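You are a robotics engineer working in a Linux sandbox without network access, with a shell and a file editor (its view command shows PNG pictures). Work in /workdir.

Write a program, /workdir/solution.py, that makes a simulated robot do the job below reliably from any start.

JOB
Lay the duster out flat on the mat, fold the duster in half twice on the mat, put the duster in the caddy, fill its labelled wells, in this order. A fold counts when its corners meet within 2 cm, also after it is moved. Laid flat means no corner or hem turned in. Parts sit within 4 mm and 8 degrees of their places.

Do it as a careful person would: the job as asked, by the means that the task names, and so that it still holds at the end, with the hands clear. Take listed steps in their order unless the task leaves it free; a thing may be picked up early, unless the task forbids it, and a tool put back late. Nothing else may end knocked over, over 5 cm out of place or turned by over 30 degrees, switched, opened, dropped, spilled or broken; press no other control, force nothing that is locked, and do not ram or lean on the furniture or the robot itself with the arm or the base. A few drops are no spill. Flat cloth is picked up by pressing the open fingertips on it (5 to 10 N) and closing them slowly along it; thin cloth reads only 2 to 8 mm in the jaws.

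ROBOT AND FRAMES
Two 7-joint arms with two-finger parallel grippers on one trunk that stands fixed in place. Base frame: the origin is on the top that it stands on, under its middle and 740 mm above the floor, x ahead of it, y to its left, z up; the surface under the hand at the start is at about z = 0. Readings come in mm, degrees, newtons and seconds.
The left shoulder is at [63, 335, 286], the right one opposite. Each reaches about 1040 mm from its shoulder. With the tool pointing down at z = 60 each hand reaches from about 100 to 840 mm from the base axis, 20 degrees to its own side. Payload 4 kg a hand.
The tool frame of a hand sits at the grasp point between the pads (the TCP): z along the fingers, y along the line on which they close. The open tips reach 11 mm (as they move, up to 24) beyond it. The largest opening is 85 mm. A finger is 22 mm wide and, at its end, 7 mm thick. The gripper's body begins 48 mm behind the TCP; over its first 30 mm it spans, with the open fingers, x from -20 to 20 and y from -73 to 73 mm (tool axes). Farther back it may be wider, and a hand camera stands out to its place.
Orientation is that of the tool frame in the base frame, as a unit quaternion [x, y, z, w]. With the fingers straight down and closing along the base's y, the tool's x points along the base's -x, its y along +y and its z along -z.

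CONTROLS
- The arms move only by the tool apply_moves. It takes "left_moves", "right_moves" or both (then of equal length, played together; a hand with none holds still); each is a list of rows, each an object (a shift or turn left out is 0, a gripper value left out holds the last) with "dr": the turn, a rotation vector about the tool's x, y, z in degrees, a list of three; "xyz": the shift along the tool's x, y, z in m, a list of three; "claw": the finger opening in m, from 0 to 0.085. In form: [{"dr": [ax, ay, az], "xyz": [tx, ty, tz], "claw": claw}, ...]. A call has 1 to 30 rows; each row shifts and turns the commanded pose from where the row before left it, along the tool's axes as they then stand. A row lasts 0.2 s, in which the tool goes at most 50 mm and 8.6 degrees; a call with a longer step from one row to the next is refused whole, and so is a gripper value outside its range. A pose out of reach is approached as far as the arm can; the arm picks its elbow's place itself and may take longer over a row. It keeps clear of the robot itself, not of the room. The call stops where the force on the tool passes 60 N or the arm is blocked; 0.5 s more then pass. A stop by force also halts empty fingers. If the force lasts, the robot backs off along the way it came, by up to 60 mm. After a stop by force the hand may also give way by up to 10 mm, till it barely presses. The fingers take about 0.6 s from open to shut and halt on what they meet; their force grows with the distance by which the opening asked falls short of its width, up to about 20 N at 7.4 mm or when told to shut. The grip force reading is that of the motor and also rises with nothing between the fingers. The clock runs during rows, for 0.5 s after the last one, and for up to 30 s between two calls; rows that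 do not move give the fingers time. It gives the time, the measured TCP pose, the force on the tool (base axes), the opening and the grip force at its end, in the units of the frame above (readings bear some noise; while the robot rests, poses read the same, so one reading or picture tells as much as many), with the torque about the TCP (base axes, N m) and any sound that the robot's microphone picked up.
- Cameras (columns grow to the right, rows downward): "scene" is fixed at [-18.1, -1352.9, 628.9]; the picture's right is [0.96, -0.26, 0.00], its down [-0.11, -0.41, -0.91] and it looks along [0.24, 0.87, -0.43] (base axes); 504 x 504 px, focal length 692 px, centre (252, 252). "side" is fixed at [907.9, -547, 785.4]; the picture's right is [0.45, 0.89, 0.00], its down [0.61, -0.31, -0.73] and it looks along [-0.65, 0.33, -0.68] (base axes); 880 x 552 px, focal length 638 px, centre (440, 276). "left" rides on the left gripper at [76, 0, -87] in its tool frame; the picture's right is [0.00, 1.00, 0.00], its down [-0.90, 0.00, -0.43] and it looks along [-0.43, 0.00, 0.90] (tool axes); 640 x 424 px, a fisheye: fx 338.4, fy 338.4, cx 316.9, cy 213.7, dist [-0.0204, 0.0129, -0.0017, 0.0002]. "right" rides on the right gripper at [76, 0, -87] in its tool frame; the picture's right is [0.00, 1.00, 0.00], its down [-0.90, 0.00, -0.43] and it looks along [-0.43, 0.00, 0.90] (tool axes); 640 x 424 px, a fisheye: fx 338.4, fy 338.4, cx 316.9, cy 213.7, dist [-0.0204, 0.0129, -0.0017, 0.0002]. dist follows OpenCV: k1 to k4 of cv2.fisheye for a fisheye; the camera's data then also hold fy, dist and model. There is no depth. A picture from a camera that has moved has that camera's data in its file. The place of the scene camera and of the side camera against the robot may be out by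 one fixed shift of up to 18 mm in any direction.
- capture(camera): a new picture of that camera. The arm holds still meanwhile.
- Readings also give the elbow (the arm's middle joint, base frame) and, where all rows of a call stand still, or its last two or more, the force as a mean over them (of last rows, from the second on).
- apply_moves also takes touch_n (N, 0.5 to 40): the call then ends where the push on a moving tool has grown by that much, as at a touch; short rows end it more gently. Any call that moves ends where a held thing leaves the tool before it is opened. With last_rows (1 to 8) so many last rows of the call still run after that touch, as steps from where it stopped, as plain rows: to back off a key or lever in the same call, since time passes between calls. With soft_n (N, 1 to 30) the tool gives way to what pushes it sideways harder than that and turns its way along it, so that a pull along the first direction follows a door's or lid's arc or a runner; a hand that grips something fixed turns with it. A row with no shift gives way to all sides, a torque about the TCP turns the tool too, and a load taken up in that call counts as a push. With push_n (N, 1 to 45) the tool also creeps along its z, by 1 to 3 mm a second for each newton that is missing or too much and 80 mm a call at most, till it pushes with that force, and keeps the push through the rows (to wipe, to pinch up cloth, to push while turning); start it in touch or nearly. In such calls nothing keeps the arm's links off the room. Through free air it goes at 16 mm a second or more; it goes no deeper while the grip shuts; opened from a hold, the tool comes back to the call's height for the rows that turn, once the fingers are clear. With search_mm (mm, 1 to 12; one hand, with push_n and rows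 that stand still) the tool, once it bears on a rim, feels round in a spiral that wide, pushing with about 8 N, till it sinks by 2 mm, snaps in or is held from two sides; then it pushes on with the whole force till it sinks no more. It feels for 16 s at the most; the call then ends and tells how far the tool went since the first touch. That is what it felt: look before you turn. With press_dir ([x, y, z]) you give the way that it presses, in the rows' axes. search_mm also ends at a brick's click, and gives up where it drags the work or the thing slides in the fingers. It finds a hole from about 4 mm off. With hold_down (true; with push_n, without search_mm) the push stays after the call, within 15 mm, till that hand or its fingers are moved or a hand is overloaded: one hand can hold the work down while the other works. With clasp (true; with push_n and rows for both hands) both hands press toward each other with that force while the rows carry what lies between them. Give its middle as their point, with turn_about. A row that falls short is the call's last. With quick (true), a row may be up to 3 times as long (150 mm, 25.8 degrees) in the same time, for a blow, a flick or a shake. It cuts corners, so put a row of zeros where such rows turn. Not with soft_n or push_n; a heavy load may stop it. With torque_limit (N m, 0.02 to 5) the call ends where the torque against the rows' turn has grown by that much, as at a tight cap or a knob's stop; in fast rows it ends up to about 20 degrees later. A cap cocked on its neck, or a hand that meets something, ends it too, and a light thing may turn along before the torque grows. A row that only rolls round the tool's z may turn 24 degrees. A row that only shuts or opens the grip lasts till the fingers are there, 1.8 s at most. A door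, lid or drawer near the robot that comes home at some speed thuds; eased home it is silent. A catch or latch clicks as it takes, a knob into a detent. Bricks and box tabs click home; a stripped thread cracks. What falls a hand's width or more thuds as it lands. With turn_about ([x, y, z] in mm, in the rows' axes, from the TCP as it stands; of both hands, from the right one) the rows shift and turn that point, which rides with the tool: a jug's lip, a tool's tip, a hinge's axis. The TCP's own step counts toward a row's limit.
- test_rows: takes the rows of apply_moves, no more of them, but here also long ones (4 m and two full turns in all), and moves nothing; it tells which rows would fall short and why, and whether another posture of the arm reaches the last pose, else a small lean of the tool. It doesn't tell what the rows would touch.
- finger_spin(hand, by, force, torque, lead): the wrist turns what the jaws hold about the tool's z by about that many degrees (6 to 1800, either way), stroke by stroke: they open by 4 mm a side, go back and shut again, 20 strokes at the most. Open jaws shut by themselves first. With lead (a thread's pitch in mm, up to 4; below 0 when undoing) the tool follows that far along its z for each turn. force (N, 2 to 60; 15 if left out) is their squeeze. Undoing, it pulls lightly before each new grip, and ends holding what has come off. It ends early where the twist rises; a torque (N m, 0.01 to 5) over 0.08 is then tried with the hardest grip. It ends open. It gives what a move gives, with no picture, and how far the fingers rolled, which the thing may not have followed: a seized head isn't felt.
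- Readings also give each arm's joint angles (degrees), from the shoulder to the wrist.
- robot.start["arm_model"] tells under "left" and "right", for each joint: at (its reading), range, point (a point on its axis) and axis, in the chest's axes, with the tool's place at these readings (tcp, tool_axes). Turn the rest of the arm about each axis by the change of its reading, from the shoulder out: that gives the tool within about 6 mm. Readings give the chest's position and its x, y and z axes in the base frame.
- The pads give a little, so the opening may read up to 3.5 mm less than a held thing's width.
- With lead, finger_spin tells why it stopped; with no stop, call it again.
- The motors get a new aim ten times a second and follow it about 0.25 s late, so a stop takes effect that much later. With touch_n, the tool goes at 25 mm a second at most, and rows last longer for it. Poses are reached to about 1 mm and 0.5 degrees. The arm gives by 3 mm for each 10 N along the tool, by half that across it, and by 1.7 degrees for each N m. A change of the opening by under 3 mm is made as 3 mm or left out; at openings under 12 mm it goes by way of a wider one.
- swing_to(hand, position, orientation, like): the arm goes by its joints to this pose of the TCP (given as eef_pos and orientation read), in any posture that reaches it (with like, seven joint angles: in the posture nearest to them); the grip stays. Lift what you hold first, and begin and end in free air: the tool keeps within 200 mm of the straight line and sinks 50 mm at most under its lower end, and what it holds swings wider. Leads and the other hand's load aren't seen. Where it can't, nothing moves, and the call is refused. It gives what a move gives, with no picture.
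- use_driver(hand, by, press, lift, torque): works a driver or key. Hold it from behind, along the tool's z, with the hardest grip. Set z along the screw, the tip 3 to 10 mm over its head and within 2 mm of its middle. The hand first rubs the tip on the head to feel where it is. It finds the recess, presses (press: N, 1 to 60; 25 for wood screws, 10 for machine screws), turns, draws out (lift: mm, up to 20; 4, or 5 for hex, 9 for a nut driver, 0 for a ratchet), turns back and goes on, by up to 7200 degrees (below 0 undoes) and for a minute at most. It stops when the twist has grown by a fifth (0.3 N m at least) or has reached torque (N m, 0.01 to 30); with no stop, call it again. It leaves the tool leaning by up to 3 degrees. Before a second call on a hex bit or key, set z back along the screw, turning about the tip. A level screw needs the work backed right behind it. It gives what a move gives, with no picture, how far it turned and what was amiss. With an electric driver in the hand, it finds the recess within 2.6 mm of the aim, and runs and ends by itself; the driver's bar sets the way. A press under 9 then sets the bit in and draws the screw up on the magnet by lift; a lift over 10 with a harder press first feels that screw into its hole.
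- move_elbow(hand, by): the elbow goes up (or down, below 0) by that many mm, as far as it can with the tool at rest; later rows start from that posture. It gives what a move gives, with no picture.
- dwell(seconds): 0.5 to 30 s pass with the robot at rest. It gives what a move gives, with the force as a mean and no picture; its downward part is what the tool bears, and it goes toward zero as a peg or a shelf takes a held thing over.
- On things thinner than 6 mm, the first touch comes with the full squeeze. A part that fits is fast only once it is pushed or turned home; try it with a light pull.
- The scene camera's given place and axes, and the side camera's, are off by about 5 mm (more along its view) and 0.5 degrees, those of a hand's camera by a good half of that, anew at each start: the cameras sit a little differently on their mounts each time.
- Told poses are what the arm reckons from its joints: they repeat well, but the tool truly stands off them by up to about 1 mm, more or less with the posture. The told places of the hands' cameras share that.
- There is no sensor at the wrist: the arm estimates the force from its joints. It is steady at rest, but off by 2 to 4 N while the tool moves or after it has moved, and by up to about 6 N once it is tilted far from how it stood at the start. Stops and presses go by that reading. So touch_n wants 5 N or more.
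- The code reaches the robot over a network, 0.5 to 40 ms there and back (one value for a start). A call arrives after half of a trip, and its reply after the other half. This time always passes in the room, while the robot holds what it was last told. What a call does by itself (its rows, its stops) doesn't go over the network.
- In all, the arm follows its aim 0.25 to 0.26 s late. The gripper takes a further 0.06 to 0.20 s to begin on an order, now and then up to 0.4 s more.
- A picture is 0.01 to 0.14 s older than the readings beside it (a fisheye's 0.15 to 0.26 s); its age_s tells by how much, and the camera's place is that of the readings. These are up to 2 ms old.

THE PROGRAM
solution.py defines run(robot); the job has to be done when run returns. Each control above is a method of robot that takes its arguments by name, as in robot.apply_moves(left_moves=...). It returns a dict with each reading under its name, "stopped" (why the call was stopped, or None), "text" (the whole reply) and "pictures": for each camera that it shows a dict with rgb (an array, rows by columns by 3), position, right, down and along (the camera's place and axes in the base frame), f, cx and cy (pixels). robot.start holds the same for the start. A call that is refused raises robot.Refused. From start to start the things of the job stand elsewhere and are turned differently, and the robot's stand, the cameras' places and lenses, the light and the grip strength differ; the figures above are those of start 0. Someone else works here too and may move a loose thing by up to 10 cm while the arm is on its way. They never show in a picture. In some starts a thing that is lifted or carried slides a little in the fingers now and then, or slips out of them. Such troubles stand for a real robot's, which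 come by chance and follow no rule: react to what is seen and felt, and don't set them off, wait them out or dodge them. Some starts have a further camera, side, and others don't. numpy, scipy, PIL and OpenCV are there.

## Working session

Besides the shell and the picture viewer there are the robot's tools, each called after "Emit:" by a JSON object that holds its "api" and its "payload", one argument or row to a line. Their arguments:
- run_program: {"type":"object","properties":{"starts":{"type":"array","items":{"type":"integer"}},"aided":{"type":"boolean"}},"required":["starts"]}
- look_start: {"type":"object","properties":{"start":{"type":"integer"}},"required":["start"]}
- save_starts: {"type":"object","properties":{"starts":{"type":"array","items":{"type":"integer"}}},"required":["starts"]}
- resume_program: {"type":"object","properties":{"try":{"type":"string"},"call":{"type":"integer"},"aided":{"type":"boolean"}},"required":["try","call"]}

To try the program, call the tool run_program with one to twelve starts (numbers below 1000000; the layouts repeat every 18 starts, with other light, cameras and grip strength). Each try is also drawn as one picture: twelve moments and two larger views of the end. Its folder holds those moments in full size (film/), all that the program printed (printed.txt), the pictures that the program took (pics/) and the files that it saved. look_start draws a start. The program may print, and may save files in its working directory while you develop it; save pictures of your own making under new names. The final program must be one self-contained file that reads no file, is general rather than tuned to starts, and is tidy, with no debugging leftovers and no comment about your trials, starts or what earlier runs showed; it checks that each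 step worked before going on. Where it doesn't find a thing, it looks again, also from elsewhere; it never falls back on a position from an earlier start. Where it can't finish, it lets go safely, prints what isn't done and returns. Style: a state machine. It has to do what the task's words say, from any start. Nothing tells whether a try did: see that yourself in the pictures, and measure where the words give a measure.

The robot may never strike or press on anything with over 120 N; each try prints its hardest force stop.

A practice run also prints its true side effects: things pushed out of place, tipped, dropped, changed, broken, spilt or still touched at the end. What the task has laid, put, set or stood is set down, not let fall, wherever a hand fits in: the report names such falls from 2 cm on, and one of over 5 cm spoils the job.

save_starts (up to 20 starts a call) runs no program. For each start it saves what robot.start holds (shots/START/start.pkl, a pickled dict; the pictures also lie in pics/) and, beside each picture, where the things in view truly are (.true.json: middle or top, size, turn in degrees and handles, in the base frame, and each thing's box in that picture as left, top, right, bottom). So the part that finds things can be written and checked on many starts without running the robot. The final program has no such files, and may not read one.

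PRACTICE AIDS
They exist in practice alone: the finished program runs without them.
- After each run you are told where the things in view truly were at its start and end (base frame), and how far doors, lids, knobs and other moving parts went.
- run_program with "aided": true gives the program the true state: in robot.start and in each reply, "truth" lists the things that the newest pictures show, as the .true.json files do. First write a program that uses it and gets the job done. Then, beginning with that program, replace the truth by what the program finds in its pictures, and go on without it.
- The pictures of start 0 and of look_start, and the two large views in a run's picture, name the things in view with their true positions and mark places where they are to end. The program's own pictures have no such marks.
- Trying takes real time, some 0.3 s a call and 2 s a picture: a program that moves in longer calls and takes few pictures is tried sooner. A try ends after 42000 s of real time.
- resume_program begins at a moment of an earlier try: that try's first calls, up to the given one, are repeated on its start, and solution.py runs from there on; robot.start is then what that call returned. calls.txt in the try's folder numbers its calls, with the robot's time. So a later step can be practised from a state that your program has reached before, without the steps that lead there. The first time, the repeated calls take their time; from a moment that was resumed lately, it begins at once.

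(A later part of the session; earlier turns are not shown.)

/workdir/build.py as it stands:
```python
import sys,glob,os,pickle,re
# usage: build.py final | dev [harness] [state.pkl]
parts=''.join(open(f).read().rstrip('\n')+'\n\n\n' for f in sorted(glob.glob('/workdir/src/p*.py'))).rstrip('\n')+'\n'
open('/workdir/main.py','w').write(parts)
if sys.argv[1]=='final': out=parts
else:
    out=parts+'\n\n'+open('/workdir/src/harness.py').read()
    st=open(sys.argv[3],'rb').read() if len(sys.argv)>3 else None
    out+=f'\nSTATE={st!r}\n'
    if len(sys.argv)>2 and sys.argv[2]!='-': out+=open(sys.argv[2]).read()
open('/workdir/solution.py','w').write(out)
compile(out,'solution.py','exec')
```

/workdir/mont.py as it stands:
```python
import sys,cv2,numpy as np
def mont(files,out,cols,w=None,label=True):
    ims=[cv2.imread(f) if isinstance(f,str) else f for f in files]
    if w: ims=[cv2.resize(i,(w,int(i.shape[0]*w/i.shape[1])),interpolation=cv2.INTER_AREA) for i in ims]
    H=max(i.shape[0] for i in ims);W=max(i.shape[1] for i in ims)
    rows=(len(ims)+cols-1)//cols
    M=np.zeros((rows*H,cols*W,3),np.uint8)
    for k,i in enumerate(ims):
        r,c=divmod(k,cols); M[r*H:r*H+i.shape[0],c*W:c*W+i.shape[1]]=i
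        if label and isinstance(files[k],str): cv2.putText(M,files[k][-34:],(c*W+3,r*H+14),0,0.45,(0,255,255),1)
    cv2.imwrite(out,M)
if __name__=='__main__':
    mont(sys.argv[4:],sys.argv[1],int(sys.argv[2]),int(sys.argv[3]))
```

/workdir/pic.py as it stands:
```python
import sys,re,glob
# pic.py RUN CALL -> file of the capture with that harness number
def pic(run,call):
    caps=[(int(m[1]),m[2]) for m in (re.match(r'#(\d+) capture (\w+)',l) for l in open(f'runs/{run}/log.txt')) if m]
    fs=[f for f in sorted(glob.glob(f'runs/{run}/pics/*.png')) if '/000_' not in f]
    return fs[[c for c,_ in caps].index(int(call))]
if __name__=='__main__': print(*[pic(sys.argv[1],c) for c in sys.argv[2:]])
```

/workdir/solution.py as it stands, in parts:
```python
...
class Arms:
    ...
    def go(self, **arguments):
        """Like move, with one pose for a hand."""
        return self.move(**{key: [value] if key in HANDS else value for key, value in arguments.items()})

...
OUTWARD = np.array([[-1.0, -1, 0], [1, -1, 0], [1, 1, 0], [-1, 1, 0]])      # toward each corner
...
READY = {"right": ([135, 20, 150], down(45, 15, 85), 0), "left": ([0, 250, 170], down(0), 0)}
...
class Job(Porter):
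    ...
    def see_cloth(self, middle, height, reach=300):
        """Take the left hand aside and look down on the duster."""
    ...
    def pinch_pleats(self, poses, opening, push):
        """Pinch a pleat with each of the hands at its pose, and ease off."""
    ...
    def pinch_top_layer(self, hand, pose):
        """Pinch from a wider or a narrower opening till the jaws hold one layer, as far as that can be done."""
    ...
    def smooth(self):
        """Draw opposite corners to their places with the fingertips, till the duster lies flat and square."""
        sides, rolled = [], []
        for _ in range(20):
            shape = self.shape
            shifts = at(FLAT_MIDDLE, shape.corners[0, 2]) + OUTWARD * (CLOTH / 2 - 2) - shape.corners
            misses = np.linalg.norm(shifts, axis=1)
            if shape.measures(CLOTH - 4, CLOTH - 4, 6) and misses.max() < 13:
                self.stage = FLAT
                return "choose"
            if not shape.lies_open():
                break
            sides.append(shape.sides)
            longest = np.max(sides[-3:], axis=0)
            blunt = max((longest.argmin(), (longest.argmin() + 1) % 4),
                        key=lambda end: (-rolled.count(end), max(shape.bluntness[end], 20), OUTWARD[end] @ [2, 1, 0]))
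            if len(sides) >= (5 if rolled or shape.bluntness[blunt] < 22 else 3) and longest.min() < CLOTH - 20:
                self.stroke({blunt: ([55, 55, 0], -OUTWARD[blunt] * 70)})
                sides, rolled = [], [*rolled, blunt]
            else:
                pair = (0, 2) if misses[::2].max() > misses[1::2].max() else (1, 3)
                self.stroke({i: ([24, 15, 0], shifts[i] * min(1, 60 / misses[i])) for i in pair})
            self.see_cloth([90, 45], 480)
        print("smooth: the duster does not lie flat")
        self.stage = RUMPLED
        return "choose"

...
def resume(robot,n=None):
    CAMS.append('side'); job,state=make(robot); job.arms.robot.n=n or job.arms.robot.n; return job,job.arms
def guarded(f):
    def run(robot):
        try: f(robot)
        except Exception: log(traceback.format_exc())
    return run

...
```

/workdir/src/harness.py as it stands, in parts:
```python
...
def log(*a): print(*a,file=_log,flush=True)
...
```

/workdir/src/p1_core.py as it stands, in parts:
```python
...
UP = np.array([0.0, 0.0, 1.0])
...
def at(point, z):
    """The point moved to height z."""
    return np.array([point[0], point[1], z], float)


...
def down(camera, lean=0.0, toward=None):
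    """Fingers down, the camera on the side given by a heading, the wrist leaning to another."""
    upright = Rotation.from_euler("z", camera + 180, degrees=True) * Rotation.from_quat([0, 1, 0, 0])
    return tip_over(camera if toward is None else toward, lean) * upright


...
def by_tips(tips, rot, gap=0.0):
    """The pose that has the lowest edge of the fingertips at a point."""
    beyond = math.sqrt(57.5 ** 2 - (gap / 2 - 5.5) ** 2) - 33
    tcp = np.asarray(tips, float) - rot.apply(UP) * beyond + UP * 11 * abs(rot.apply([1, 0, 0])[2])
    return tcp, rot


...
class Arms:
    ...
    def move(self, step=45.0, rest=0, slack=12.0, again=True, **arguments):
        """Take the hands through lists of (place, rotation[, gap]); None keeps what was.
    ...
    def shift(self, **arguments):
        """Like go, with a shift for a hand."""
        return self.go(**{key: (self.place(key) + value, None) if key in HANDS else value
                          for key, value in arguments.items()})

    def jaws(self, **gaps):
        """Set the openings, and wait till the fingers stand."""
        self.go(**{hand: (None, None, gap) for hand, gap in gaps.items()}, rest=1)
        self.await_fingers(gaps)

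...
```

```bash
cd /workdir; sed -n 95,360p src/p1_core.py
```

```text
    def __init__(self, origin=(0, 0, 0), heading=0.0):
        self.origin = at(origin, 0)
        self.turn = Rotation.from_euler("z", heading, degrees=True)

    def to_base(self, point):
        return self.origin + self.turn.apply(np.asarray(point, float))

    def from_base(self, point):
        return self.turn.inv().apply(np.asarray(point, float) - self.origin)


# ---------------------------------------------------------------- arms

class Chain:
    """The joints of one arm, in the base frame."""

    def __init__(self, model, chest):
        self.zero = np.array(model["at"])
        self.limits = np.array(model["range"])
        self.points = np.array(model["point"]) + chest
        self.axes = np.array(model["axis"]) / np.linalg.norm(model["axis"], axis=1)[:, None]
        self.tcp = np.array(model["tcp"]) + chest
        self.tool = Rotation.from_matrix(np.array(model["tool_axes"]).T).as_matrix()

    def forward(self, angles):
        rot, shift, points, axes = np.eye(3), np.zeros(3), [], []
        for point, axis, angle in zip(self.points, self.axes, angles - self.zero):
            points.append(rot @ point + shift)
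            axes.append(rot @ axis)
            turn = cv2.Rodrigues(axes[-1] * math.radians(angle))[0]
            rot, shift = turn @ rot, turn @ (shift - points[-1]) + points[-1]
        return rot @ self.tcp + shift, rot @ self.tool, np.array(points), np.array(axes)

    def solve(self, place, rot, swivel):
        """Joint angles with the elbow up or swivelled from there, and by how much they miss the pose."""
        out = heading_of(place - rot.apply(UP) * WRIST - self.points[0])
        sign = np.sign(self.axes[0][2])
        angles = np.array([sign * out, 20, 0, 100, 0, 60, -sign * wrap(out - heading_of(rot.apply([1, 0, 0])))])
        goal = rot.as_matrix()
        for _ in range(60):
            tcp, tool, points, axes = self.forward(angles)
            miss = np.r_[place - tcp, 300 * cv2.Rodrigues(goal @ tool.T)[0].ravel()]
            jacobian = np.vstack([np.cross(axes, tcp - points).T, 300 * axes.T])
            inverse = jacobian.T @ np.linalg.inv(jacobian @ jacobian.T + 100 * np.eye(6))
            elbow_up = np.array([0, 0, -0.5 * math.radians(angles[2] - swivel), 0, 0, 0, 0])
            change = inverse @ miss + elbow_up - inverse @ (jacobian @ elbow_up)
            change *= min(1.0, 0.4 / max(np.abs(change).max(), 1e-9))
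            angles = np.clip(angles + np.degrees(change), self.limits[:, 0], self.limits[:, 1])
            if np.abs(change).max() < 1e-3:
                break
        return angles, np.linalg.norm(miss)


class Arms:
    """Both arms, moved by poses in the work frame."""

    def __init__(self, robot):
        self.robot = robot
        self.now = robot.start
        self.frame = Frame()
        chest = np.array(robot.start["chest position"])
        self.chains = {hand: Chain(robot.start["arm_model"][hand], chest) for hand in HANDS}

    def pose(self, hand):
        return (self.frame.from_base(self.now[hand + "_eef_pos"]),
                self.frame.turn.inv() * Rotation.from_quat(self.now[hand + "_orientation"]))

    def place(self, hand):
        return self.pose(hand)[0]

    def tips(self, hand):
        """Where the tips of a shut hand are."""
        place, rot = self.pose(hand)
        return place + rot.apply(UP) * 24

    def gap(self, hand):
        return self.now[hand + "_finger_gap"]

    def force(self, hand):
        return self.frame.turn.inv().apply(self.now[hand + "_wrist_force"])

    def foot(self, hand):
        return at(self.frame.from_base(self.chains[hand].points[0]), 0)

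    def trunk(self):
        return self.frame.from_base([0, 0, 0])

    def posture(self, hand, pose, swivel=0.0):
        return self.chains[hand].solve(self.frame.to_base(pose[0]), self.frame.turn * pose[1], swivel)

    def call(self, name, **arguments):
        try:
            self.now = getattr(self.robot, name)(**arguments)
        except self.robot.Refused as refusal:
            raise Trouble(f"a move was refused: {refusal}") from refusal
        return self.now["stopped"]

    def between(self, hand, start, end):
        """The way from one pose to another, as a function of 0 to 1, rolling as the wrist allows."""
        (camera0, lean0), (camera1, lean1) = attitude(start[1]), attitude(end[1])
        out0, out1 = (heading_of(p - rot.apply(UP) * WRIST - self.foot(hand)) for p, rot in (start, end))
        roll = wrap(out1 - out0) + wrap(camera1 - out1) - wrap(camera0 - out0)
        if abs(wrap(roll)) < 60:
            roll = wrap(roll)

        def pose(share):
            camera = camera0 + roll * share
            lean = Rotation.from_euler("z", camera, degrees=True).apply(lean0 + (lean1 - lean0) * share)
            return start[0] + (end[0] - start[0]) * share, Rotation.from_rotvec(lean) * down(camera)
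        return pose

    def move(self, step=45.0, rest=0, slack=12.0, again=True, **arguments):
        """Take the hands through lists of (place, rotation[, gap]); None keeps what was.

        Returns True where a touch that was asked for ended the move.
        """
        ways = {hand: arguments.pop(hand) for hand in HANDS if hand in arguments}
        ends = {hand: self.pose(hand) for hand in ways}
        rows, trails = {hand: [] for hand in ways}, {hand: [] for hand in ways}
        for stage in zip(*ways.values()):
            legs, count = {}, 1
            for hand, (place, rot, *gap) in zip(ways, stage):
                start = ends[hand]
                ends[hand] = (start[0] if place is None else np.asarray(place, float),
                              start[1] if rot is None else rot)
                leg = self.between(hand, start, ends[hand])
                rate = max((leg(s)[1].inv() * leg(s + 0.01)[1]).magnitude() for s in (0, 0.5, 0.99)) * 100
                count = max(count, math.ceil(np.linalg.norm(ends[hand][0] - start[0]) / step),
                            math.ceil(math.degrees(rate) / 8.2))
                legs[hand] = leg, {"claw": gap[0] / 1000} if gap else {}
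            for hand, (leg, claw) in legs.items():
                poses = [leg(i / count) for i in range(count + 1)]
                trails[hand] += poses[:-1]
                rows[hand] += [{"xyz": (rot0.inv().apply(place1 - place0) / 1000).tolist(),
                                "dr": (rot0.inv() * rot1).as_rotvec(degrees=True).tolist(), **claw}
                               for (place0, rot0), (place1, rot1) in zip(poses, poses[1:])]
        rows = {hand: some + [{}] * rest for hand, some in rows.items()}
        for first in range(0, len(next(iter(rows.values()))), 30):
            part = {hand + "_moves": some[first:first + 30] for hand, some in rows.items()}
            stopped = self.call("apply_moves", **part, **arguments)
            if stopped and "as much as was asked" in stopped:
                return True
            if stopped and "left the tool" in stopped and min(map(self.gap, ways)) > 20:
                return self.go(step=step, rest=rest, slack=slack, **ends, **arguments)
            if stopped and "blocked" in stopped and again:
                row = max(0, first + int(re.search(r"row (\d+)|$", stopped)[1] or 0) - 5)
                self.go(again=False, slack=60, **{hand: trail[:row + 1][-1] for hand, trail in trails.items()})
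            if stopped:
                raise Trouble(f"a move was stopped: {stopped}")
        for hand, (place, rot) in ends.items():
            reached, turned = self.pose(hand)
            if np.linalg.norm(reached - place) > slack or (turned.inv() * rot).magnitude() > 0.15:
                if again:
                    return self.go(step=step, rest=rest, slack=slack, again=False, **ends, **arguments)
                raise Trouble("a move fell short of its pose")
        return False

    def go(self, **arguments):
        """Like move, with one pose for a hand."""
        return self.move(**{key: [value] if key in HANDS else value for key, value in arguments.items()})

    def shift(self, **arguments):
        """Like go, with a shift for a hand."""
        return self.go(**{key: (self.place(key) + value, None) if key in HANDS else value
                          for key, value in arguments.items()})

    def jaws(self, **gaps):
        """Set the openings, and wait till the fingers stand."""
        self.go(**{hand: (None, None, gap) for hand, gap in gaps.items()}, rest=1)
        self.await_fingers(gaps)

    def await_fingers(self, gaps):
        for _ in range(3):
            before = {hand: self.gap(hand) for hand in gaps}
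            if all(abs(before[hand] - gap) < 4 for hand, gap in gaps.items()):
                break
            self.call("dwell", seconds=0.5)
            if all(abs(before[hand] - self.gap(hand)) < 0.5 for hand in gaps):
                break

    def pinch(self, hands, opening, push=6.0, inward=None):
        """Press the open fingertips on cloth and shut them slowly.

        With inward, the hand follows so that only the outer finger slides, in that direction.
        """
        gaps = [opening, *np.arange(opening - 5.5, 11.9, -5.5), 0.0]
        arguments = {}
        for hand in hands:
            to_tool = self.pose(hand)[1].inv()
            follow = np.zeros(3) if inward is None else to_tool.apply(inward) / 2000
            closing = [{"claw": gap / 1000, "xyz": (follow * (wider - gap)).tolist()}
                       for wider, gap in zip(gaps, gaps[1:])]
            arguments[hand + "_moves"] = [{}] * 3 + closing + [{}] * 3
            if len(hands) == 1:
                arguments["press_dir"] = to_tool.apply(-UP).tolist()
        stopped = self.call("apply_moves", push_n=push, **arguments)
        if stopped:
            raise Trouble(f"a pinch was stopped: {stopped}")

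    def drag(self, **shifts):
        """Press the fingertips on cloth and draw it along by a shift for each hand."""
        count = int(max(map(np.linalg.norm, shifts.values())) / 6) + 1
        steps = {hand: self.pose(hand)[1].inv().apply(shift) / count / 1000 for hand, shift in shifts.items()}
        rows = {hand + "_moves": [{}] * 6 + [{"xyz": step.tolist()}] * count + [{}] for hand, step in steps.items()}
        stopped = self.call("apply_moves", push_n=6.5, **rows)
        if stopped:
            raise Trouble(f"a stroke was stopped: {stopped}")

    def settle(self, hand):
        """Sink the last few mm, till the hand or what it holds bears lightly on something."""
        downward = self.pose(hand)[1].inv().apply(-UP).tolist()
        self.call("apply_moves", **{hand + "_moves": [{}] * 8}, push_n=5, press_dir=downward)

    def swing(self, hand, pose, swivel=0.0):
        """Go to a pose by the joints, into the posture with the elbow up."""
        stopped = self.call("swing_to", hand=hand, position=self.frame.to_base(pose[0]).tolist(),
                            orientation=(self.frame.turn * pose[1]).as_quat().tolist(),
                            like=self.posture(hand, pose, swivel)[0].tolist())
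        if stopped:
            raise Trouble(f"a swing was stopped: {stopped}")

    def stations(self, hand, start, end):
        """Poses a small turn apart, from one pose to another."""
        count = int((start[1].inv() * end[1]).magnitude() / 0.3) + 2
        return [self.between(hand, start, end)(share) for share in np.linspace(0, 1, count)]

    def can_tilt(self, hand, pose):
        """Whether the hand gets from upright into a leaning pose with the elbow up and without a jump."""
        poses = self.stations(hand, without_lean(pose), pose)
        return (all(self.reaches(hand, station) for station in poses)
                and np.abs(np.diff([self.posture(hand, station)[0] for station in poses], axis=0)).max() < 48)

    def tilt(self, hand, pose):
        """Go to a pose by short swings; in rows the elbow would sink on the way."""
        for station in self.stations(hand, self.pose(hand), pose)[1:]:
            self.swing(hand, station)

    def raise_elbow(self, hand, allowed=45):
        """Bring an elbow that has sunk to one side back up, in free air, if there is a way."""
        if abs(self.now[hand + "_joint angles"][2]) > allowed:
            with contextlib.suppress(Trouble):
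                self.swing(hand, self.pose(hand))

    def reaches(self, hand, pose):
        """Whether the arm has this pose well within its range."""
        chain = self.chains[hand]
        wrist = self.frame.to_base(pose[0] - pose[1].apply(UP) * WRIST)
        if not 262 < np.linalg.norm(wrist - chain.points[1]) < 722:
            return False
        angles, miss = self.posture(hand, pose)
        room = np.minimum(angles - chain.limits[:, 0], chain.limits[:, 1] - angles)
        return miss < 3 and bool(np.all(room > [5, 5, 5, 2, 5, 8, 18]))

    def route(self, hand, pose):
        """The poses by which a raised hand gets to another: straight, or by way of upright ones at an easy reach."""
        start = self.pose(hand)
        way = [self.between(hand, start, pose)(share) for share in (0.1, 0.3, 0.5, 0.7, 0.9)]
        wrists = np.array([place - rot.apply(UP) * WRIST for place, rot in way])
        shoulder = self.frame.from_base(self.chains[hand].points[1])
        if np.linalg.norm(wrists - shoulder, axis=1).max() < 724 and wrists[:, 1].max() < WALL - 63:
            return [pose]
        stations = []
        for place, rot in (start, pose):
            inward = along(heading_of(shoulder - place)) * np.clip(span(shoulder, place) - 480, 0, 130)
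            stations.append(without_lean((place + inward, rot)))
        return [*stations, pose]
```

```bash
cd /workdir; grep -v "^      true\|standing\|lying\|^     > \(left\|right\) joints allow a turn about the tool's z of: \[[-0-9., ]*\]\( right joints allow a turn about the tool's z of: \[[-0-9., ]*\]\)\?$" runs/193_start165/log.txt | cut -c1-400 | awk '/^#276/{f=1} f' | head -50; python mont.py a.png 3 640 $(python pic.py 193_start165 185 217 236 275) 2>&1 | tail -1
```

```text
#276 t=623.9 ap l [140.2 243.   28.1] F=[ 0.4 -1.2  1.3] gap=0.0 J=[49 44  1 98  0 38 -3] 
#276 t=623.9 ap r [ -48.9 -105.8   28.4] F=[ 1.5 -1.1  9.2] gap=0.0 J=[ 98  33  13 145 -53  23 -74] 
      own [[-6, 209, 7], [-49, -122, 6], [223, -62, 8], [152, 285, 6]] D 454/454 open 0.8 top 20.0
#277 t=627.9 ap l [196.9 220.7  27.7] F=[-3.1  1.   7.8] gap=0.0 J=[51 49  1 86 -1 45 -5] 
#277 t=627.9 ap r [ -75.2 -112.5   28.4] F=[1.8 0.3 6.3] gap=0.0 J=[104  33  13 142 -53  24 -80] 
      own [[43, 194, 7], [-74, -129, 6], [215, -96, 5], [206, 261, 15]] D 480/480 open 0.78 top 21.0
#278 t=630.1 ap l [ -5.4 246.9 167. ] F=[ 0.1 -0.8  1.4] gap=0.0 J=[ 49  15   0 118   0  46  -4] 
#278 t=630.1 ap r [130.6  15.8 148.7] F=[-0.1 -0.4  2.2] gap=0.0 J=[ 53  13  14 129  -4  53 -37] 
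      own [[46, 200, 6], [-65, -123, 3], [214, -92, 8], [211, 261, 3]] D 473/473 open 0.78 top 20.0
#279 t=632.2 ap l [-74.  267.6 300.5] F=[ 0.4 -0.3 -1. ] gap=85.1 J=[ 45  -4   0 112   0  73   0] 
#279 t=632.2 ap r [ 83.8 -12.5 378.1] F=[ 0.4 -0.7  1.4] gap=85.1 J=[ 70 -27   2 114   6  82 -24] 
#280 capture right own [[46, 200, 6], [-65, -123, 3], [214, -92, 8], [211, 261, 3]] D 473/473 open 0.78 top 20.0
   cloth [[-84, -116], [219, -92], [216, 260], [-35, 226]] sides [304.5 351.2 252.8 345.5] area 0.737 blunt [22.7 17.  14.9 16.4]
#281 t=636.2 ap l [-12.4 209.3  29.7] F=[-0.1 -0.1 -0.1] gap=0.0 J=[ 54  35  -1 123   0  27 -10] 
#281 t=636.2 ap r [200.  -73.8  31.3] F=[1.8 1.4 1.9] gap=0.0 J=[  3  38   2 138 -12  33  11] 
      own [[47, 200, 7], [-65, -123, 3], [214, -92, 3], [211, 261, 4]] D 473/473 open 0.78 top 18.0
#282 t=640.4 ap l [-70.4 206.2  29. ] F=[ 2.5 -1.6  5.5] gap=0.0 J=[ 56  32  -1 133  -1  19 -12] 
#282 t=640.4 ap r [ 240.2 -114.2   28.4] F=[-0.8  2.4  7.5] gap=0.0 J=[ -5  39   6 137  -6  33  18] 
      own [[-11, 206, 16], [-21, -129, 6], [252, -125, 7], [169, 214, 6]] D 424/424 open 0.7 top 23.0
#283 t=643.1 ap l [ -5.8 246.4 166.6] F=[ 0.1 -0.2  0.6] gap=0.0 J=[ 49  15   0 118   1  47  -5] 
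#283 t=643.1 ap r [129.8  15.  147.6] F=[-0.2 -0.5  2.5] gap=0.0 J=[ 40  14  -3 128   0  53 -44] 
      own [[-9, 214, 3], [-21, -130, 7], [240, -117, 2], [170, 225, 4]] D 415/415 open 0.72 top 25.0
#284 t=645.2 ap l [-74.9 267.9 300.4] F=[-0.2 -0.1  0.2] gap=85.1 J=[ 46  -5   0 112   0  72   0] 
#284 t=645.2 ap r [ 85.6 -13.9 377.4] F=[1.1 0.6 1.2] gap=85.1 J=[ 54 -28  -4 114   1  81 -12] 
#285 capture right own [[-9, 214, 3], [-21, -130, 7], [240, -117, 2], [170, 225, 4]] D 415/415 open 0.72 top 25.0
   cloth [[-47, -130], [244, -118], [175, 223], [-78, 199]] sides [290.8 347.  253.3 330.7] area 0.686 blunt [15.6 18.4 15.6 21.3]
#286 t=652.1 ap l [146.3 203.6  29.4] F=[ 0.1  0.4 -0.7] gap=0.0 J=[53 45  1 96 -1 39 -6] 
#286 t=652.1 ap r [ -29.1 -108.1   52.1] F=[-0.6 -0.2  2.7] gap=0.0 J=[-46 -67 -86 145 -61  84 -33] 
     > right hand out of reach, approached as far as the arm can: row 14 (row 14: joint 4 at its end (1 is at the shoulder); short by 24.0 mm and 0.0 degrees) left joints allow a turn about the tool's z of: [230.0, -210.0] right joints allow a turn about the tool's z of: [90.0, -240.0]
      own [[-9, 214, 3], [-21, -130, 7], [240, -117, 2], [171, 225, 7]] D 415/415 open 0.72 top 25.0
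#287 t=653.6 ap l [145.  204.1  28.8] F=[0.7 0.6 0.8] gap=0.0 J=[53 44  1 97 -1 38 -7] 
#287 t=653.6 ap r [ -28.9 -108.3   41.1] F=[ 1.6 -1.4  2.8] gap=0.0 J=[-47 -71 -86 145 -63  87 -31] 
     > right hand out of reach, approached as far as the arm can: row 1 (row 1: joint 4 at its end (1 is at the shoulder); short by 13.0 mm and 0.0 degrees) left joints allow a turn about the tool's z of: [230.0, -210.0] right joints allow a turn about the tool's z of: [90.0, -230.0]
      own [[-9, 214, 3], [-21, -130, 7], [240, -117, 2], [170, 225, 7]] D 415/415 open 0.72 top 25.0
!! TROUBLE a move fell short of its pose
== recover after call 287 rt=1540 cpu=6
#288 t=654.7 ap l [145.1 204.1  28.8] F=[0.6 0.4 0.8] gap=22.1 J=[53 44  1 97 -1 38 -7] 
#288 t=654.7 ap r [ -28.9 -108.3   41. ] F=[ 1.6 -1.4  2.8] gap=22.1 J=[-47 -71 -86 145 -63  87 -31] 
      own [[-9, 214, 4], [-22, -129, 8], [243, -115, 1], [170, 235, 8]] D 415/415 open 0.74 top 24.0
#289 t=656.4 ap l [145.5 204.4 184. ] F=[ 0.7 -0.3 -0.2] gap=22.1 J=[53 31  1 88  0 60 -7] 
#289 t=656.4 ap r [ -29.4 -107.9  184.6] F=[0.5 1.2 2.6] gap=22.1 J=[-35 -56 -62 133 -38  97 -46] 
      own [[-9, 214, 4], [-21, -130, 8], [243, -115, 1], [170, 234, 6]] D 415/415 open 0.74 top 24.0
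#290 t=659.5 ap l [-73.5 267.6 301.2] F=[ 0.8 -0.1  1. ] gap=84.8 J=[ 47  -4   1 112   0  72   0] 
#290 t=659.5 ap r [372.9 219.8 278.8] F=[1.2 0.1 2. ] gap=85.1 J=[-130  -48  -92   80  -53   97  -74] 
#291 t=666.4 sw r [372.9 220.1 279. ] F=[ 2.1 -0.4  2.5] gap=85.1 J=[  11   24   -1   82   -4   72 -115] 
#292 capture right own [[-9, 214, 4], [-21, -130, 8], [243, -115, 1], [170, 234, 6]] D 415/415 open 0.74 top 24.0
#293 t=671.0 ap r [214.8   2.1 369.2] F=[1.3 2.8 2. ] gap=85.1 J=[ 15 -22   3 113  -6  78  33] 
#294 capture right own [[-9, 214, 4], [-21, -130, 8], [243, -115, 1], [170, 234, 6]] D 415/415 open 0.74 top 24.0
#295 t=674.0 ap r [379.7 -19.1 263.6] F=[0.7 0.6 0.9] gap=85.1 J=[ -6   9   9 106  -4  73 -19] 
#296 capture right own [[-9, 214, 4], [-21, -130, 8], [243, -115, 1], [170, 234, 6]] D 415/415 open 0.74 top 24.0
```

View /workdir/a.png

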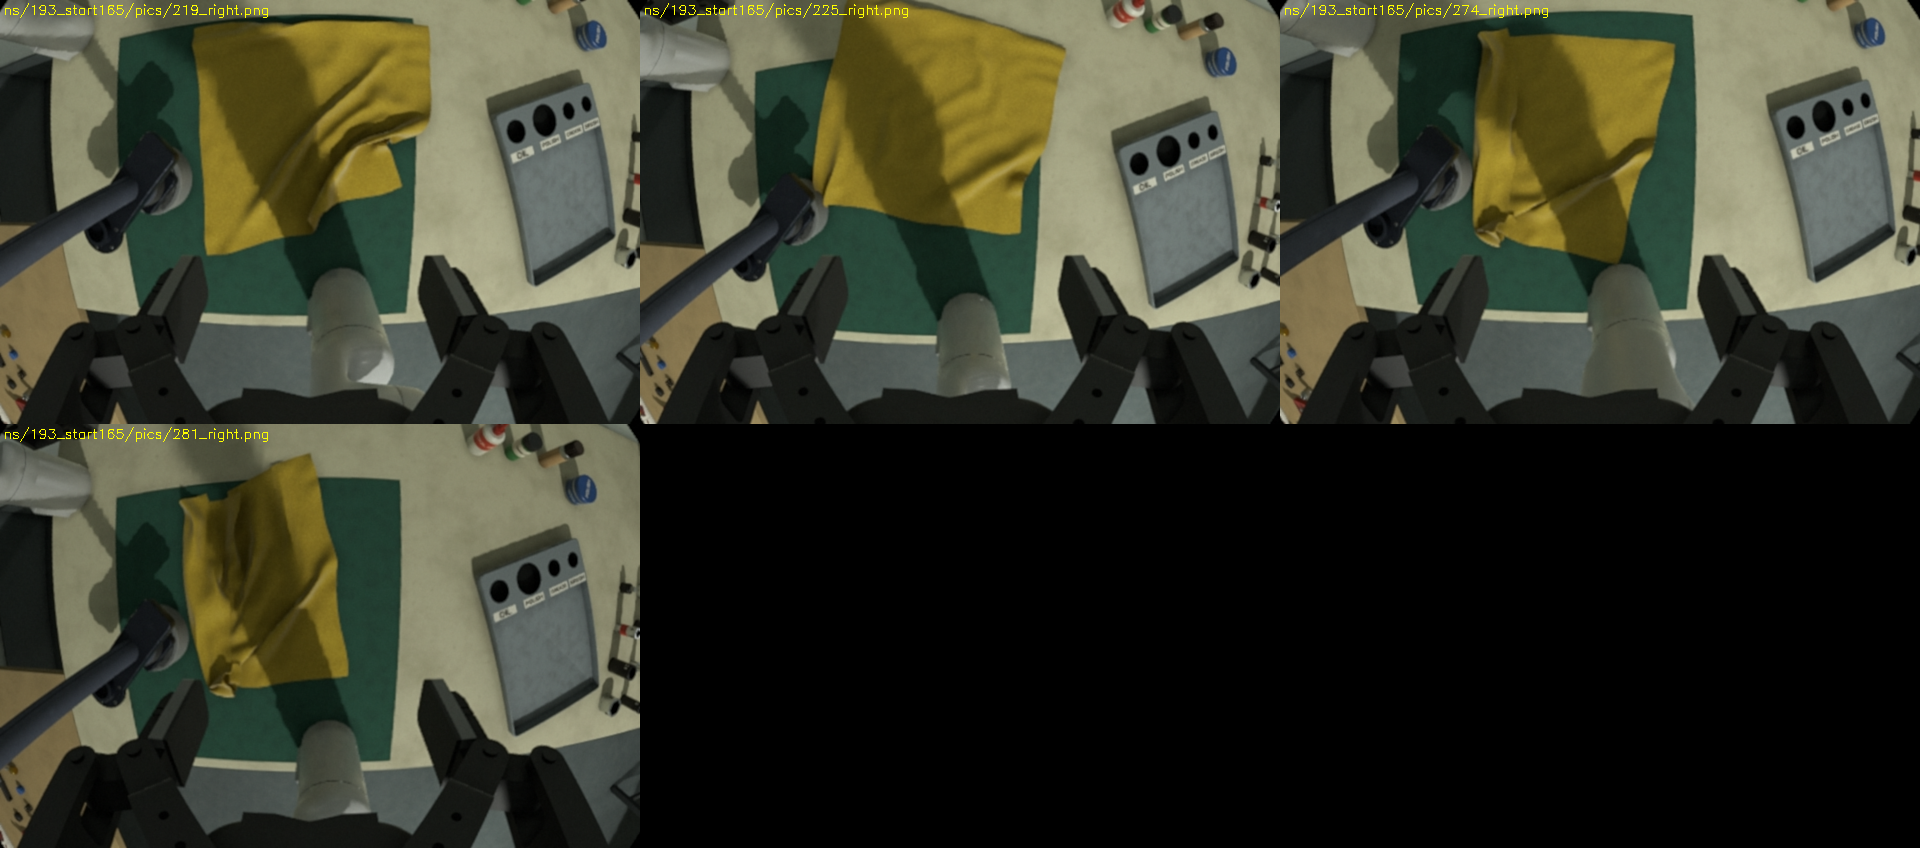

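```bash
cd /workdir; sed -n 1,94p src/p1_core.py; cat > x22.py <<'E'
def x(robot):
    job,arms=resume(robot,99)
    job.see_cloth([90,45],480)
    c=job.shape.corners[2]; out=OUTWARD[2]
    place=c-out*[50,50,0]; rot=down(0)
    pose=by_tips(at(place,7),rot,36)
    arms.move(left=[READY['left'][:2]+(36,),(pose[0]+UP*70,rot),pose],right=[READY['right']]*3)
    job.pinch_top_layer('left',pose)
    arms.move(left=[by_tips(at(place-out*15,130),rot)],step=25,rest=4)
    arms.robot.capture(camera='scene')
    arms.move(left=[by_tips(at(place-out*20,95),rot),by_tips(at(place-out*60,12),rot)],step=15,rest=1)
    arms.jaws(left=36)
    arms.shift(left=UP*100)
    job.see_cloth([90,45],480)
    job.smooth()
run=guarded(x)
E
python build.py dev x22.py runs/192_start165/state_078_smooth.pkl; sed -i 's/for _ in range(20):/for _ in range(5):/' solution.py; grep -c "range(20)" solution.py
```

```text
"""Lay the duster flat, fold it twice, put it in the caddy and fill the caddy's wells.

Lengths are in mm and angles in degrees.  Once the mat has been found, places are given in the
mat's frame: the origin is its middle, u runs along an edge toward the caddy, v to the left of
that, z up.  Headings count from u toward v.
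"""
import collections
import contextlib
import dataclasses
import functools
import itertools
import math
import re

import cv2
import numpy as np
from scipy import ndimage, optimize
from scipy.spatial.transform import Rotation

UP = np.array([0.0, 0.0, 1.0])
HANDS = ("left", "right")
CAMERA = np.array([76.0, 0.0, -87.0])      # a hand camera in its tool frame
WRIST = 310.0                              # from the TCP back to the wrist
MAT_TOP = 2.0
CLOTH = 360.0                              # the duster's side
WALL = 438.0                               # the hands stay at lower v than this


class Trouble(Exception):
    """A step did not go as it should."""


# ---------------------------------------------------------------- geometry

def along(heading):
    """The level unit vector with this heading."""
    return np.array([math.cos(math.radians(heading)), math.sin(math.radians(heading)), 0.0])


def heading_of(vector):
    return math.degrees(math.atan2(vector[1], vector[0]))


def wrap(angle, period=360.0):
    return (angle + period / 2) % period - period / 2


def at(point, z):
    """The point moved to height z."""
    return np.array([point[0], point[1], z], float)


def span(a, b):
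    """The level distance between two points."""
    return math.hypot(a[0] - b[0], a[1] - b[1])


def tip_over(toward, angle):
    return Rotation.from_rotvec(along(toward + 90) * math.radians(angle))


def down(camera, lean=0.0, toward=None):
    """Fingers down, the camera on the side given by a heading, the wrist leaning to another."""
    upright = Rotation.from_euler("z", camera + 180, degrees=True) * Rotation.from_quat([0, 1, 0, 0])
    return tip_over(camera if toward is None else toward, lean) * upright


def attitude(rot):
    """The camera's heading, and the lean as a rotation vector in axes turned by that heading."""
    fingers = rot.apply(UP)
    lean = tip_over(heading_of(-fingers), math.degrees(math.atan2(span(fingers, UP), -fingers[2])))
    camera = heading_of((lean.inv() * rot).apply([1, 0, 0]))
    return camera, Rotation.from_euler("z", -camera, degrees=True).apply(lean.as_rotvec())


def without_lean(pose):
    return pose[0], down(attitude(pose[1])[0])


def by_tips(tips, rot, gap=0.0):
    """The pose that has the lowest edge of the fingertips at a point."""
    beyond = math.sqrt(57.5 ** 2 - (gap / 2 - 5.5) ** 2) - 33
    tcp = np.asarray(tips, float) - rot.apply(UP) * beyond + UP * 11 * abs(rot.apply([1, 0, 0])[2])
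    return tcp, rot


def by_camera(place, rot):
    """The pose that has the hand's camera at a point."""
    return np.asarray(place, float) - rot.apply(CAMERA), rot


class Frame:
    """A level frame, given in the base frame."""

0
```

Emit:
{"api": "resume_program", "payload": {
  "try": "192_start165",
  "call": 99,
  "aided": true
}}

```text
start 165: the program ran to its end; ended at 229 s after 14 calls; force stops 0; side effects: duster is still touched; picture: runs/194_start165/film.png
truly, at the start (base frame, mm): duster middle [456.0, -515.0, 17.0], its own corners [[326.0, -582.0, 12.0], [513.0, -657.0, 5.0], [578.0, -510.0, 5.0], [387.0, -388.0, 5.0]], 35% lying open; mat top [110.0, -103.0, 2.0], turned 45.0 degrees; caddy top [454.0, -515.0, 4.0], turned 67.0 degrees; caddy middle [469.0, -479.0, 13.0], turned -23.0 degrees; tool oil dropper middle [194.0, -448.0, 54.0], turned -1.0 degrees; polish tin middle [360.0, -206.0, 24.0], turned 28.0 degrees; grease stick middle [229.0, -393.0, 40.0], turned -55.0 degrees; round brush middle [353.0, -293.0, 53.0], turned -21.0 degrees; deep twenty-four socket middle [584.0, -682.0, 33.0], turned -57.0 degrees; short thirty-two socket middle [524.0, -744.0, 19.0], turned 151.0 degrees; tall socket extension middle [638.0, -740.0, 63.0], turned -75.0 degrees; spark plug socket middle [641.0, -624.0, 32.0], turned -66.0 degrees; deep eighteen socket middle [576.0, -797.0, 33.0], turned 165.0 degrees; deep twenty-seven socket middle [698.0, -679.0, 33.0], turned -60.0 degrees; drive adaptor middle [705.0, -565.0, 20.0], turned -58.0 degrees; short twenty-four socket middle [756.0, -619.0, 19.0], turned 175.0 degrees
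truly, at the end (base frame, mm): duster middle [228.0, -114.0, 14.0], its own corners [[-30.0, -137.0, 4.0], [264.0, -346.0, 1.0], [400.0, -178.0, 25.0], [214.0, 123.0, 3.0]], 83% lying open; mat top [110.0, -103.0, 2.0], turned 45.0 degrees; caddy top [454.0, -515.0, 4.0], turned 67.0 degrees; caddy middle [469.0, -479.0, 13.0], turned -23.0 degrees; tool oil dropper middle [592.0, -144.0, 54.0], turned 14.0 degrees; polish tin middle [712.0, -329.0, 23.0], turned 28.0 degrees; grease stick middle [642.0, -194.0, 40.0], turned 35.0 degrees; round brush middle [694.0, -247.0, 53.0], turned -21.0 degrees
```

```bash
cd /workdir; cat > lf.sh <<'E'
grep -v "^      true\|standing\|lying\|^     > \(left\|right\) joints allow a turn about the tool's z of: \[[-0-9., ]*\]\( right joints allow a turn about the tool's z of: \[[-0-9., ]*\]\)\?$" runs/$1/log.txt | cut -c1-${2:-200}
E
sh lf.sh 194_start165 | tail -50
```

```text
#100 t=204.3 ap l [-74.5 266.7 300. ] F=[ 1.   0.6 -0.7] gap=85.1 J=[ 34  -4 -11 112  -1  72   1] 
#100 t=204.3 ap r [ 85.7 -12.4 378.2] F=[-0.   0.4  0.5] gap=85.1 J=[ 39 -28 -10 113  -4  82  -3] 
      own [[-90, -128, 5], [262, -102, 1], [254, 196, 1], [-97, 223, 3]] D 484/484 open 0.92 top 21.0
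#101 capture right own [[-90, -128, 5], [262, -102, 1], [254, 196, 1], [-97, 223, 3]] D 484/484 open 0.92 top 21.0
   cloth [[-86, -127], [264, -100], [258, 224], [-90, 221]] sides [350.9 324.  348.1 348. ] area 0.863 blunt [12.7 16.2 16.2 17. ]
#102 t=207.5 ap l [164.5 186.  114.6] F=[-0.4  0.3  0.3] gap=35.6 J=[ 48  39 -11  89   9  53 -17] 
#102 t=207.5 ap r [130.8  17.  150.1] F=[ 1.9 -0.5  1.3] gap=0.0 J=[ 25  14 -21 128   4  53 -49] 
     > left hand out of reach, approached as far as the arm can: row 12 (row 12: the arm would meet the other arm; short by 6.0 mm and 0.0 degrees) left joints allow a turn about the tool's z of: [230
#103 t=208.6 ap l [204.1 170.8  30. ] F=[ 0.1 -0.4  0.5] gap=35.6 J=[ 50  51 -10  82  10  47 -18] 
#103 t=208.6 ap r [129.8  17.4 150.3] F=[ 1.  -0.8  1.9] gap=0.0 J=[ 25  15 -21 127   5  54 -50] 
#104 t=209.5 ap l [203.8 171.   29.9] F=[-0.5 -0.2 -0.1] gap=32.7 J=[ 50  51 -10  82  10  47 -18] 
#105 t=210.2 ap l [203.8 171.   30.1] F=[-0.4 -0.3 -0.1] gap=32.7 J=[ 50  51 -10  82  10  47 -18] 
#106 t=218.2 ap l [205.  171.   27.8] F=[-0.5  0.4  6.7] gap=0.0 J=[ 50  51 -10  82  10  47 -18] 
      own [[-90, -128, 5], [262, -103, 1], [255, 178, 1], [-95, 224, 3]] D 484/485 open 0.9 top 21.0
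#107 t=219.5 ap l [203.5 170.6  28.1] F=[ 0.7 -0.1  3.1] gap=0.0 J=[ 50  51 -10  83  10  47 -18] 
      own [[-90, -128, 5], [262, -103, 1], [253, 178, 1], [-95, 224, 3]] D 484/485 open 0.9 top 21.0
#108 t=220.8 ap l [203.2 170.5  27.5] F=[ 0.6 -0.5  0.4] gap=36.0 J=[ 50  51 -10  83  10  47 -18] 
      own [[-90, -128, 5], [264, -102, 1], [253, 198, 1], [-96, 225, 3]] D 487/487 open 0.92 top 21.0
#109 t=221.5 ap l [204.4 170.9  29.8] F=[-0.1 -1.1 -0.6] gap=36.0 J=[ 50  51 -10  82  10  48 -18] 
      own [[-90, -128, 5], [264, -102, 1], [254, 197, 1], [-96, 225, 3]] D 487/487 open 0.92 top 21.0
#110 t=225.4 ap l [205.1 169.8  28.4] F=[1.1 0.  5.2] gap=2.0 J=[ 50  51 -10  82  10  47 -18] 
      own [[-76, -124, 5], [277, -78, 1], [255, 165, 1], [-88, 232, 3]] D 479/479 open 0.86 top 35.0
#111 t=226.7 ap l [203.6 170.3  28.7] F=[ 1.3 -1.   0.4] gap=2.0 J=[ 50  51 -10  82  10  48 -18] 
      own [[-76, -124, 5], [278, -77, 1], [255, 165, 1], [-88, 232, 3]] D 479/479 open 0.86 top 35.0
#112 t=227.8 ap l [197.1 162.9  86.2] F=[ 1.3 -0.2 -0.8] gap=2.0 J=[ 50  46 -10  81   9  54 -18] 
     > left hand out of reach, approached as far as the arm can: row 3 (row 3: the arm would meet the other arm; short by 5.0 mm and 0.0 degrees) left joints allow a turn about the tool's z of: [0.0, 
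      own [[-75, -123, 4], [281, -63, 1], [257, 151, 26], [-86, 233, 3]] D 472/472 open 0.83 top 88.0
#113 t=228.6 ap l [197.1 163.3  85.8] F=[ 1.3 -0.1 -0.9] gap=2.0 J=[ 50  46 -10  81   9  54 -18] 
     > left hand out of reach, approached as far as the arm can: row 1 (row 1: the arm would meet the other arm; short by 23.0 mm and 0.0 degrees) left joints allow a turn about the tool's z of: [0.0,
      own [[-75, -123, 4], [281, -63, 1], [258, 152, 25], [-86, 233, 3]] D 472/472 open 0.83 top 87.0
Traceback (most recent call last):
  File "solution.py", line 2117, in run
    try: f(robot)
         ~^^^^^^^
  File "solution.py", line 2130, in x
    arms.move(left=[by_tips(at(place-out*15,130),rot)],step=25,rest=4)
    ~~~~~~~~~^^^^^^^^^^^^^^^^^^^^^^^^^^^^^^^^^^^^^^^^^^^^^^^^^^^^^^^^^
  File "solution.py", line 248, in move
    return self.go(step=step, rest=rest, slack=slack, again=False, **ends, **arguments)
           ~~~~~~~^^^^^^^^^^^^^^^^^^^^^^^^^^^^^^^^^^^^^^^^^^^^^^^^^^^^^^^^^^^^^^^^^^^^^
  File "solution.py", line 254, in go
    return self.move(**{key: [value] if key in HANDS else value for key, value in arguments.items()})
           ~~~~~~~~~^^^^^^^^^^^^^^^^^^^^^^^^^^^^^^^^^^^^^^^^^^^^^^^^^^^^^^^^^^^^^^^^^^^^^^^^^^^^^^^^^
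  File "solution.py", line 249, in move
    raise Trouble("a move fell short of its pose")
<run_path>.Trouble: a move fell short of its pose
```

```bash
cd /workdir; cat > x22.py <<'E'
def x(robot):
    job,arms=resume(robot,99)
    job.see_cloth([90,45],480)
    c=job.shape.corners[2]; out=OUTWARD[2]
    place=c-out*[50,50,0]; rot=down(0)
    pose=by_tips(at(place,7),rot,36)
    arms.go(right=([260,-90,260],down(0)))
    arms.move(left=[READY['left'][:2]+(36,),(pose[0]+UP*70,rot),pose])
    job.pinch_pleats({'left':pose},40,6)
    arms.move(left=[by_tips(at(place-out*15,130),rot)],step=25,rest=4)
    arms.robot.capture(camera='scene')
    arms.move(left=[by_tips(at(place-out*20,95),rot),by_tips(at(place-out*70,12),rot)],step=15,rest=1)
    arms.jaws(left=36)
    arms.shift(left=UP*100)
    job.see_cloth([90,45],480)
    job.smooth()
run=guarded(x)
E
python build.py dev x22.py runs/192_start165/state_078_smooth.pkl; sed -i 's/for _ in range(20):/for _ in range(5):/' solution.py
```

```text
(no output)
```

Emit:
{"api": "resume_program", "payload": {
  "try": "192_start165",
  "call": 99,
  "aided": true
}}

```text
start 165: the program ran to its end; ended at 288 s after 40 calls; force stops 0; side effects: none; picture: runs/195_start165/film.png
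truly, at the start (base frame, mm): duster middle [456.0, -515.0, 17.0], its own corners [[326.0, -582.0, 12.0], [513.0, -657.0, 5.0], [578.0, -510.0, 5.0], [387.0, -388.0, 5.0]], 35% lying open; mat top [110.0, -103.0, 2.0], turned 45.0 degrees; caddy top [454.0, -515.0, 4.0], turned 67.0 degrees; caddy middle [469.0, -479.0, 13.0], turned -23.0 degrees; tool oil dropper middle [194.0, -448.0, 54.0], turned -1.0 degrees; polish tin middle [360.0, -206.0, 24.0], turned 28.0 degrees; grease stick middle [229.0, -393.0, 40.0], turned -55.0 degrees; round brush middle [353.0, -293.0, 53.0], turned -21.0 degrees; deep twenty-four socket middle [584.0, -682.0, 33.0], turned -57.0 degrees; short thirty-two socket middle [524.0, -744.0, 19.0], turned 151.0 degrees; tall socket extension middle [638.0, -740.0, 63.0], turned -75.0 degrees; spark plug socket middle [641.0, -624.0, 32.0], turned -66.0 degrees; deep eighteen socket middle [576.0, -797.0, 33.0], turned 165.0 degrees; deep twenty-seven socket middle [698.0, -679.0, 33.0], turned -60.0 degrees; drive adaptor middle [705.0, -565.0, 20.0], turned -58.0 degrees; short twenty-four socket middle [756.0, -619.0, 19.0], turned 175.0 degrees
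truly, at the end (base frame, mm): duster middle [198.0, -117.0, 8.0], its own corners [[-46.0, -128.0, 4.0], [235.0, -352.0, 1.0], [336.0, -153.0, 3.0], [208.0, 123.0, 4.0]], 78% lying open; mat top [110.0, -103.0, 2.0], turned 45.0 degrees; caddy top [454.0, -515.0, 4.0], turned 67.0 degrees; caddy middle [469.0, -479.0, 13.0], turned -23.0 degrees; tool oil dropper middle [592.0, -144.0, 54.0], turned 14.0 degrees; polish tin middle [712.0, -329.0, 23.0], turned 28.0 degrees; grease stick middle [642.0, -194.0, 40.0], turned 35.0 degrees; round brush middle [694.0, -247.0, 53.0], turned -21.0 degrees
smooth: the duster does not lie flat
```

```bash
cd /workdir; sh lf.sh 195_start165 | grep "own\|cloth\|Error\|Trouble" | tail -50
```

```text
      own [[-90, -128, 5], [262, -102, 1], [254, 196, 1], [-97, 223, 3]] D 484/484 open 0.92 top 21.0
#101 capture right own [[-90, -128, 5], [262, -102, 1], [254, 196, 1], [-97, 223, 3]] D 484/484 open 0.92 top 21.0
   cloth [[-85, -126], [264, -99], [260, 224], [-90, 221]] sides [350.1 323.7 349.3 347.3] area 0.862 blunt [15.6 18.4 14.1 17. ]
      own [[-91, -129, 5], [262, -103, 1], [257, 177, 1], [-93, 226, 3]] D 484/484 open 0.89 top 21.0
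      own [[-91, -129, 5], [262, -103, 1], [255, 177, 1], [-93, 226, 3]] D 484/484 open 0.89 top 21.0
      own [[-91, -129, 5], [262, -103, 1], [256, 187, 1], [-93, 226, 3]] D 484/484 open 0.91 top 21.0
#109 capture scene own [[-91, -129, 5], [262, -103, 1], [256, 187, 1], [-93, 226, 3]] D 484/484 open 0.91 top 21.0
#114 capture right own [[-91, -129, 5], [262, -103, 1], [256, 187, 1], [-93, 226, 3]] D 484/484 open 0.91 top 21.0
   cloth [[-87, -127], [264, -101], [260, 213], [-86, 225]] sides [351.5 314.4 346.5 352.3] area 0.857 blunt [13.4 17.  14.1 17. ]
      own [[-91, -129, 5], [262, -103, 1], [256, 187, 1], [-93, 228, 5]] D 485/485 open 0.91 top 21.0
      own [[-103, -133, 3], [257, -133, 1], [252, 168, 1], [-99, 225, 12]] D 505/505 open 0.95 top 19.0
      own [[-103, -134, 4], [256, -130, 1], [253, 168, 1], [-98, 225, 4]] D 501/501 open 0.94 top 21.0
#119 capture right own [[-103, -134, 4], [256, -130, 1], [253, 168, 1], [-98, 225, 4]] D 501/501 open 0.94 top 21.0
   cloth [[-99, -132], [257, -127], [259, 197], [-91, 225]] sides [355.8 324.3 351.6 357.5] area 0.901 blunt [11.3 17.  15.6 15.6]
      own [[-103, -133, 3], [256, -130, 1], [252, 169, 1], [-98, 225, 4]] D 501/501 open 0.95 top 21.0
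      own [[-98, -131, 10], [261, -105, 1], [255, 194, 1], [-96, 225, 4]] D 486/486 open 0.92 top 20.0
      own [[-90, -128, 5], [263, -103, 1], [255, 195, 1], [-96, 225, 3]] D 486/487 open 0.92 top 21.0
#124 capture right own [[-90, -128, 5], [263, -103, 1], [255, 195, 1], [-96, 225, 3]] D 486/487 open 0.92 top 21.0
   cloth [[-87, -126], [264, -102], [259, 222], [-90, 224]] sides [351.9 324.2 348.8 350. ] area 0.874 blunt [15.6 17.  17.  17. ]
      own [[-90, -128, 5], [263, -103, 1], [255, 195, 1], [-95, 227, 7]] D 487/487 open 0.92 top 20.0
      own [[-103, -132, 3], [259, -134, 1], [255, 166, 1], [-97, 226, 14]] D 506/506 open 0.94 top 18.0
      own [[-103, -132, 3], [256, -129, 1], [253, 170, 1], [-98, 226, 5]] D 501/501 open 0.95 top 21.0
#129 capture right own [[-103, -132, 3], [256, -129, 1], [253, 170, 1], [-98, 226, 5]] D 501/501 open 0.95 top 21.0
   cloth [[-98, -133], [258, -126], [259, 198], [-92, 227]] sides [356.  323.8 352.1 359.7] area 0.903 blunt [11.3 15.6 17.  14.1]
      own [[-103, -132, 4], [256, -129, 1], [252, 170, 1], [-98, 226, 5]] D 501/501 open 0.95 top 21.0
      own [[-100, -130, 7], [260, -105, 1], [255, 193, 1], [-97, 226, 4]] D 486/486 open 0.92 top 20.0
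      own [[-91, -127, 4], [263, -103, 1], [253, 195, 1], [-97, 226, 3]] D 487/488 open 0.92 top 20.0
#134 capture right own [[-91, -127, 4], [263, -103, 1], [253, 195, 1], [-97, 226, 3]] D 487/488 open 0.92 top 20.0
   cloth [[-87, -126], [265, -103], [259, 221], [-90, 224]] sides [353.  323.9 349.3 350. ] area 0.874 blunt [14.1 17.  14.1 15.6]
      own [[-91, -127, 4], [263, -103, 1], [254, 196, 1], [-97, 226, 3]] D 487/488 open 0.92 top 20.0
      own [[-93, -128, 4], [264, -88, 1], [193, 118, 3], [-91, 229, 4]] D 476/476 open 0.77 top 49.0
      own [[-93, -128, 4], [264, -88, 1], [195, 124, 3], [-91, 229, 4]] D 476/476 open 0.78 top 48.0
#139 capture right own [[-93, -128, 4], [264, -88, 1], [195, 124, 3], [-91, 229, 4]] D 476/476 open 0.78 top 48.0
   cloth [[-88, -126], [266, -87], [203, 154], [-85, 229]] sides [355.7 248.9 297.2 354.5] area 0.738 blunt [15.6 20.5 14.8 14.1]
```

```bash
cd /workdir; sed -i "s/job.pinch_pleats({'left':pose},40,6)/job.pinch_top_layer('left',pose)/" x22.py
python build.py dev x22.py runs/192_start165/state_078_smooth.pkl; sed -i 's/for _ in range(20):/for _ in range(4):/' solution.py
```

```text
(no output)
```

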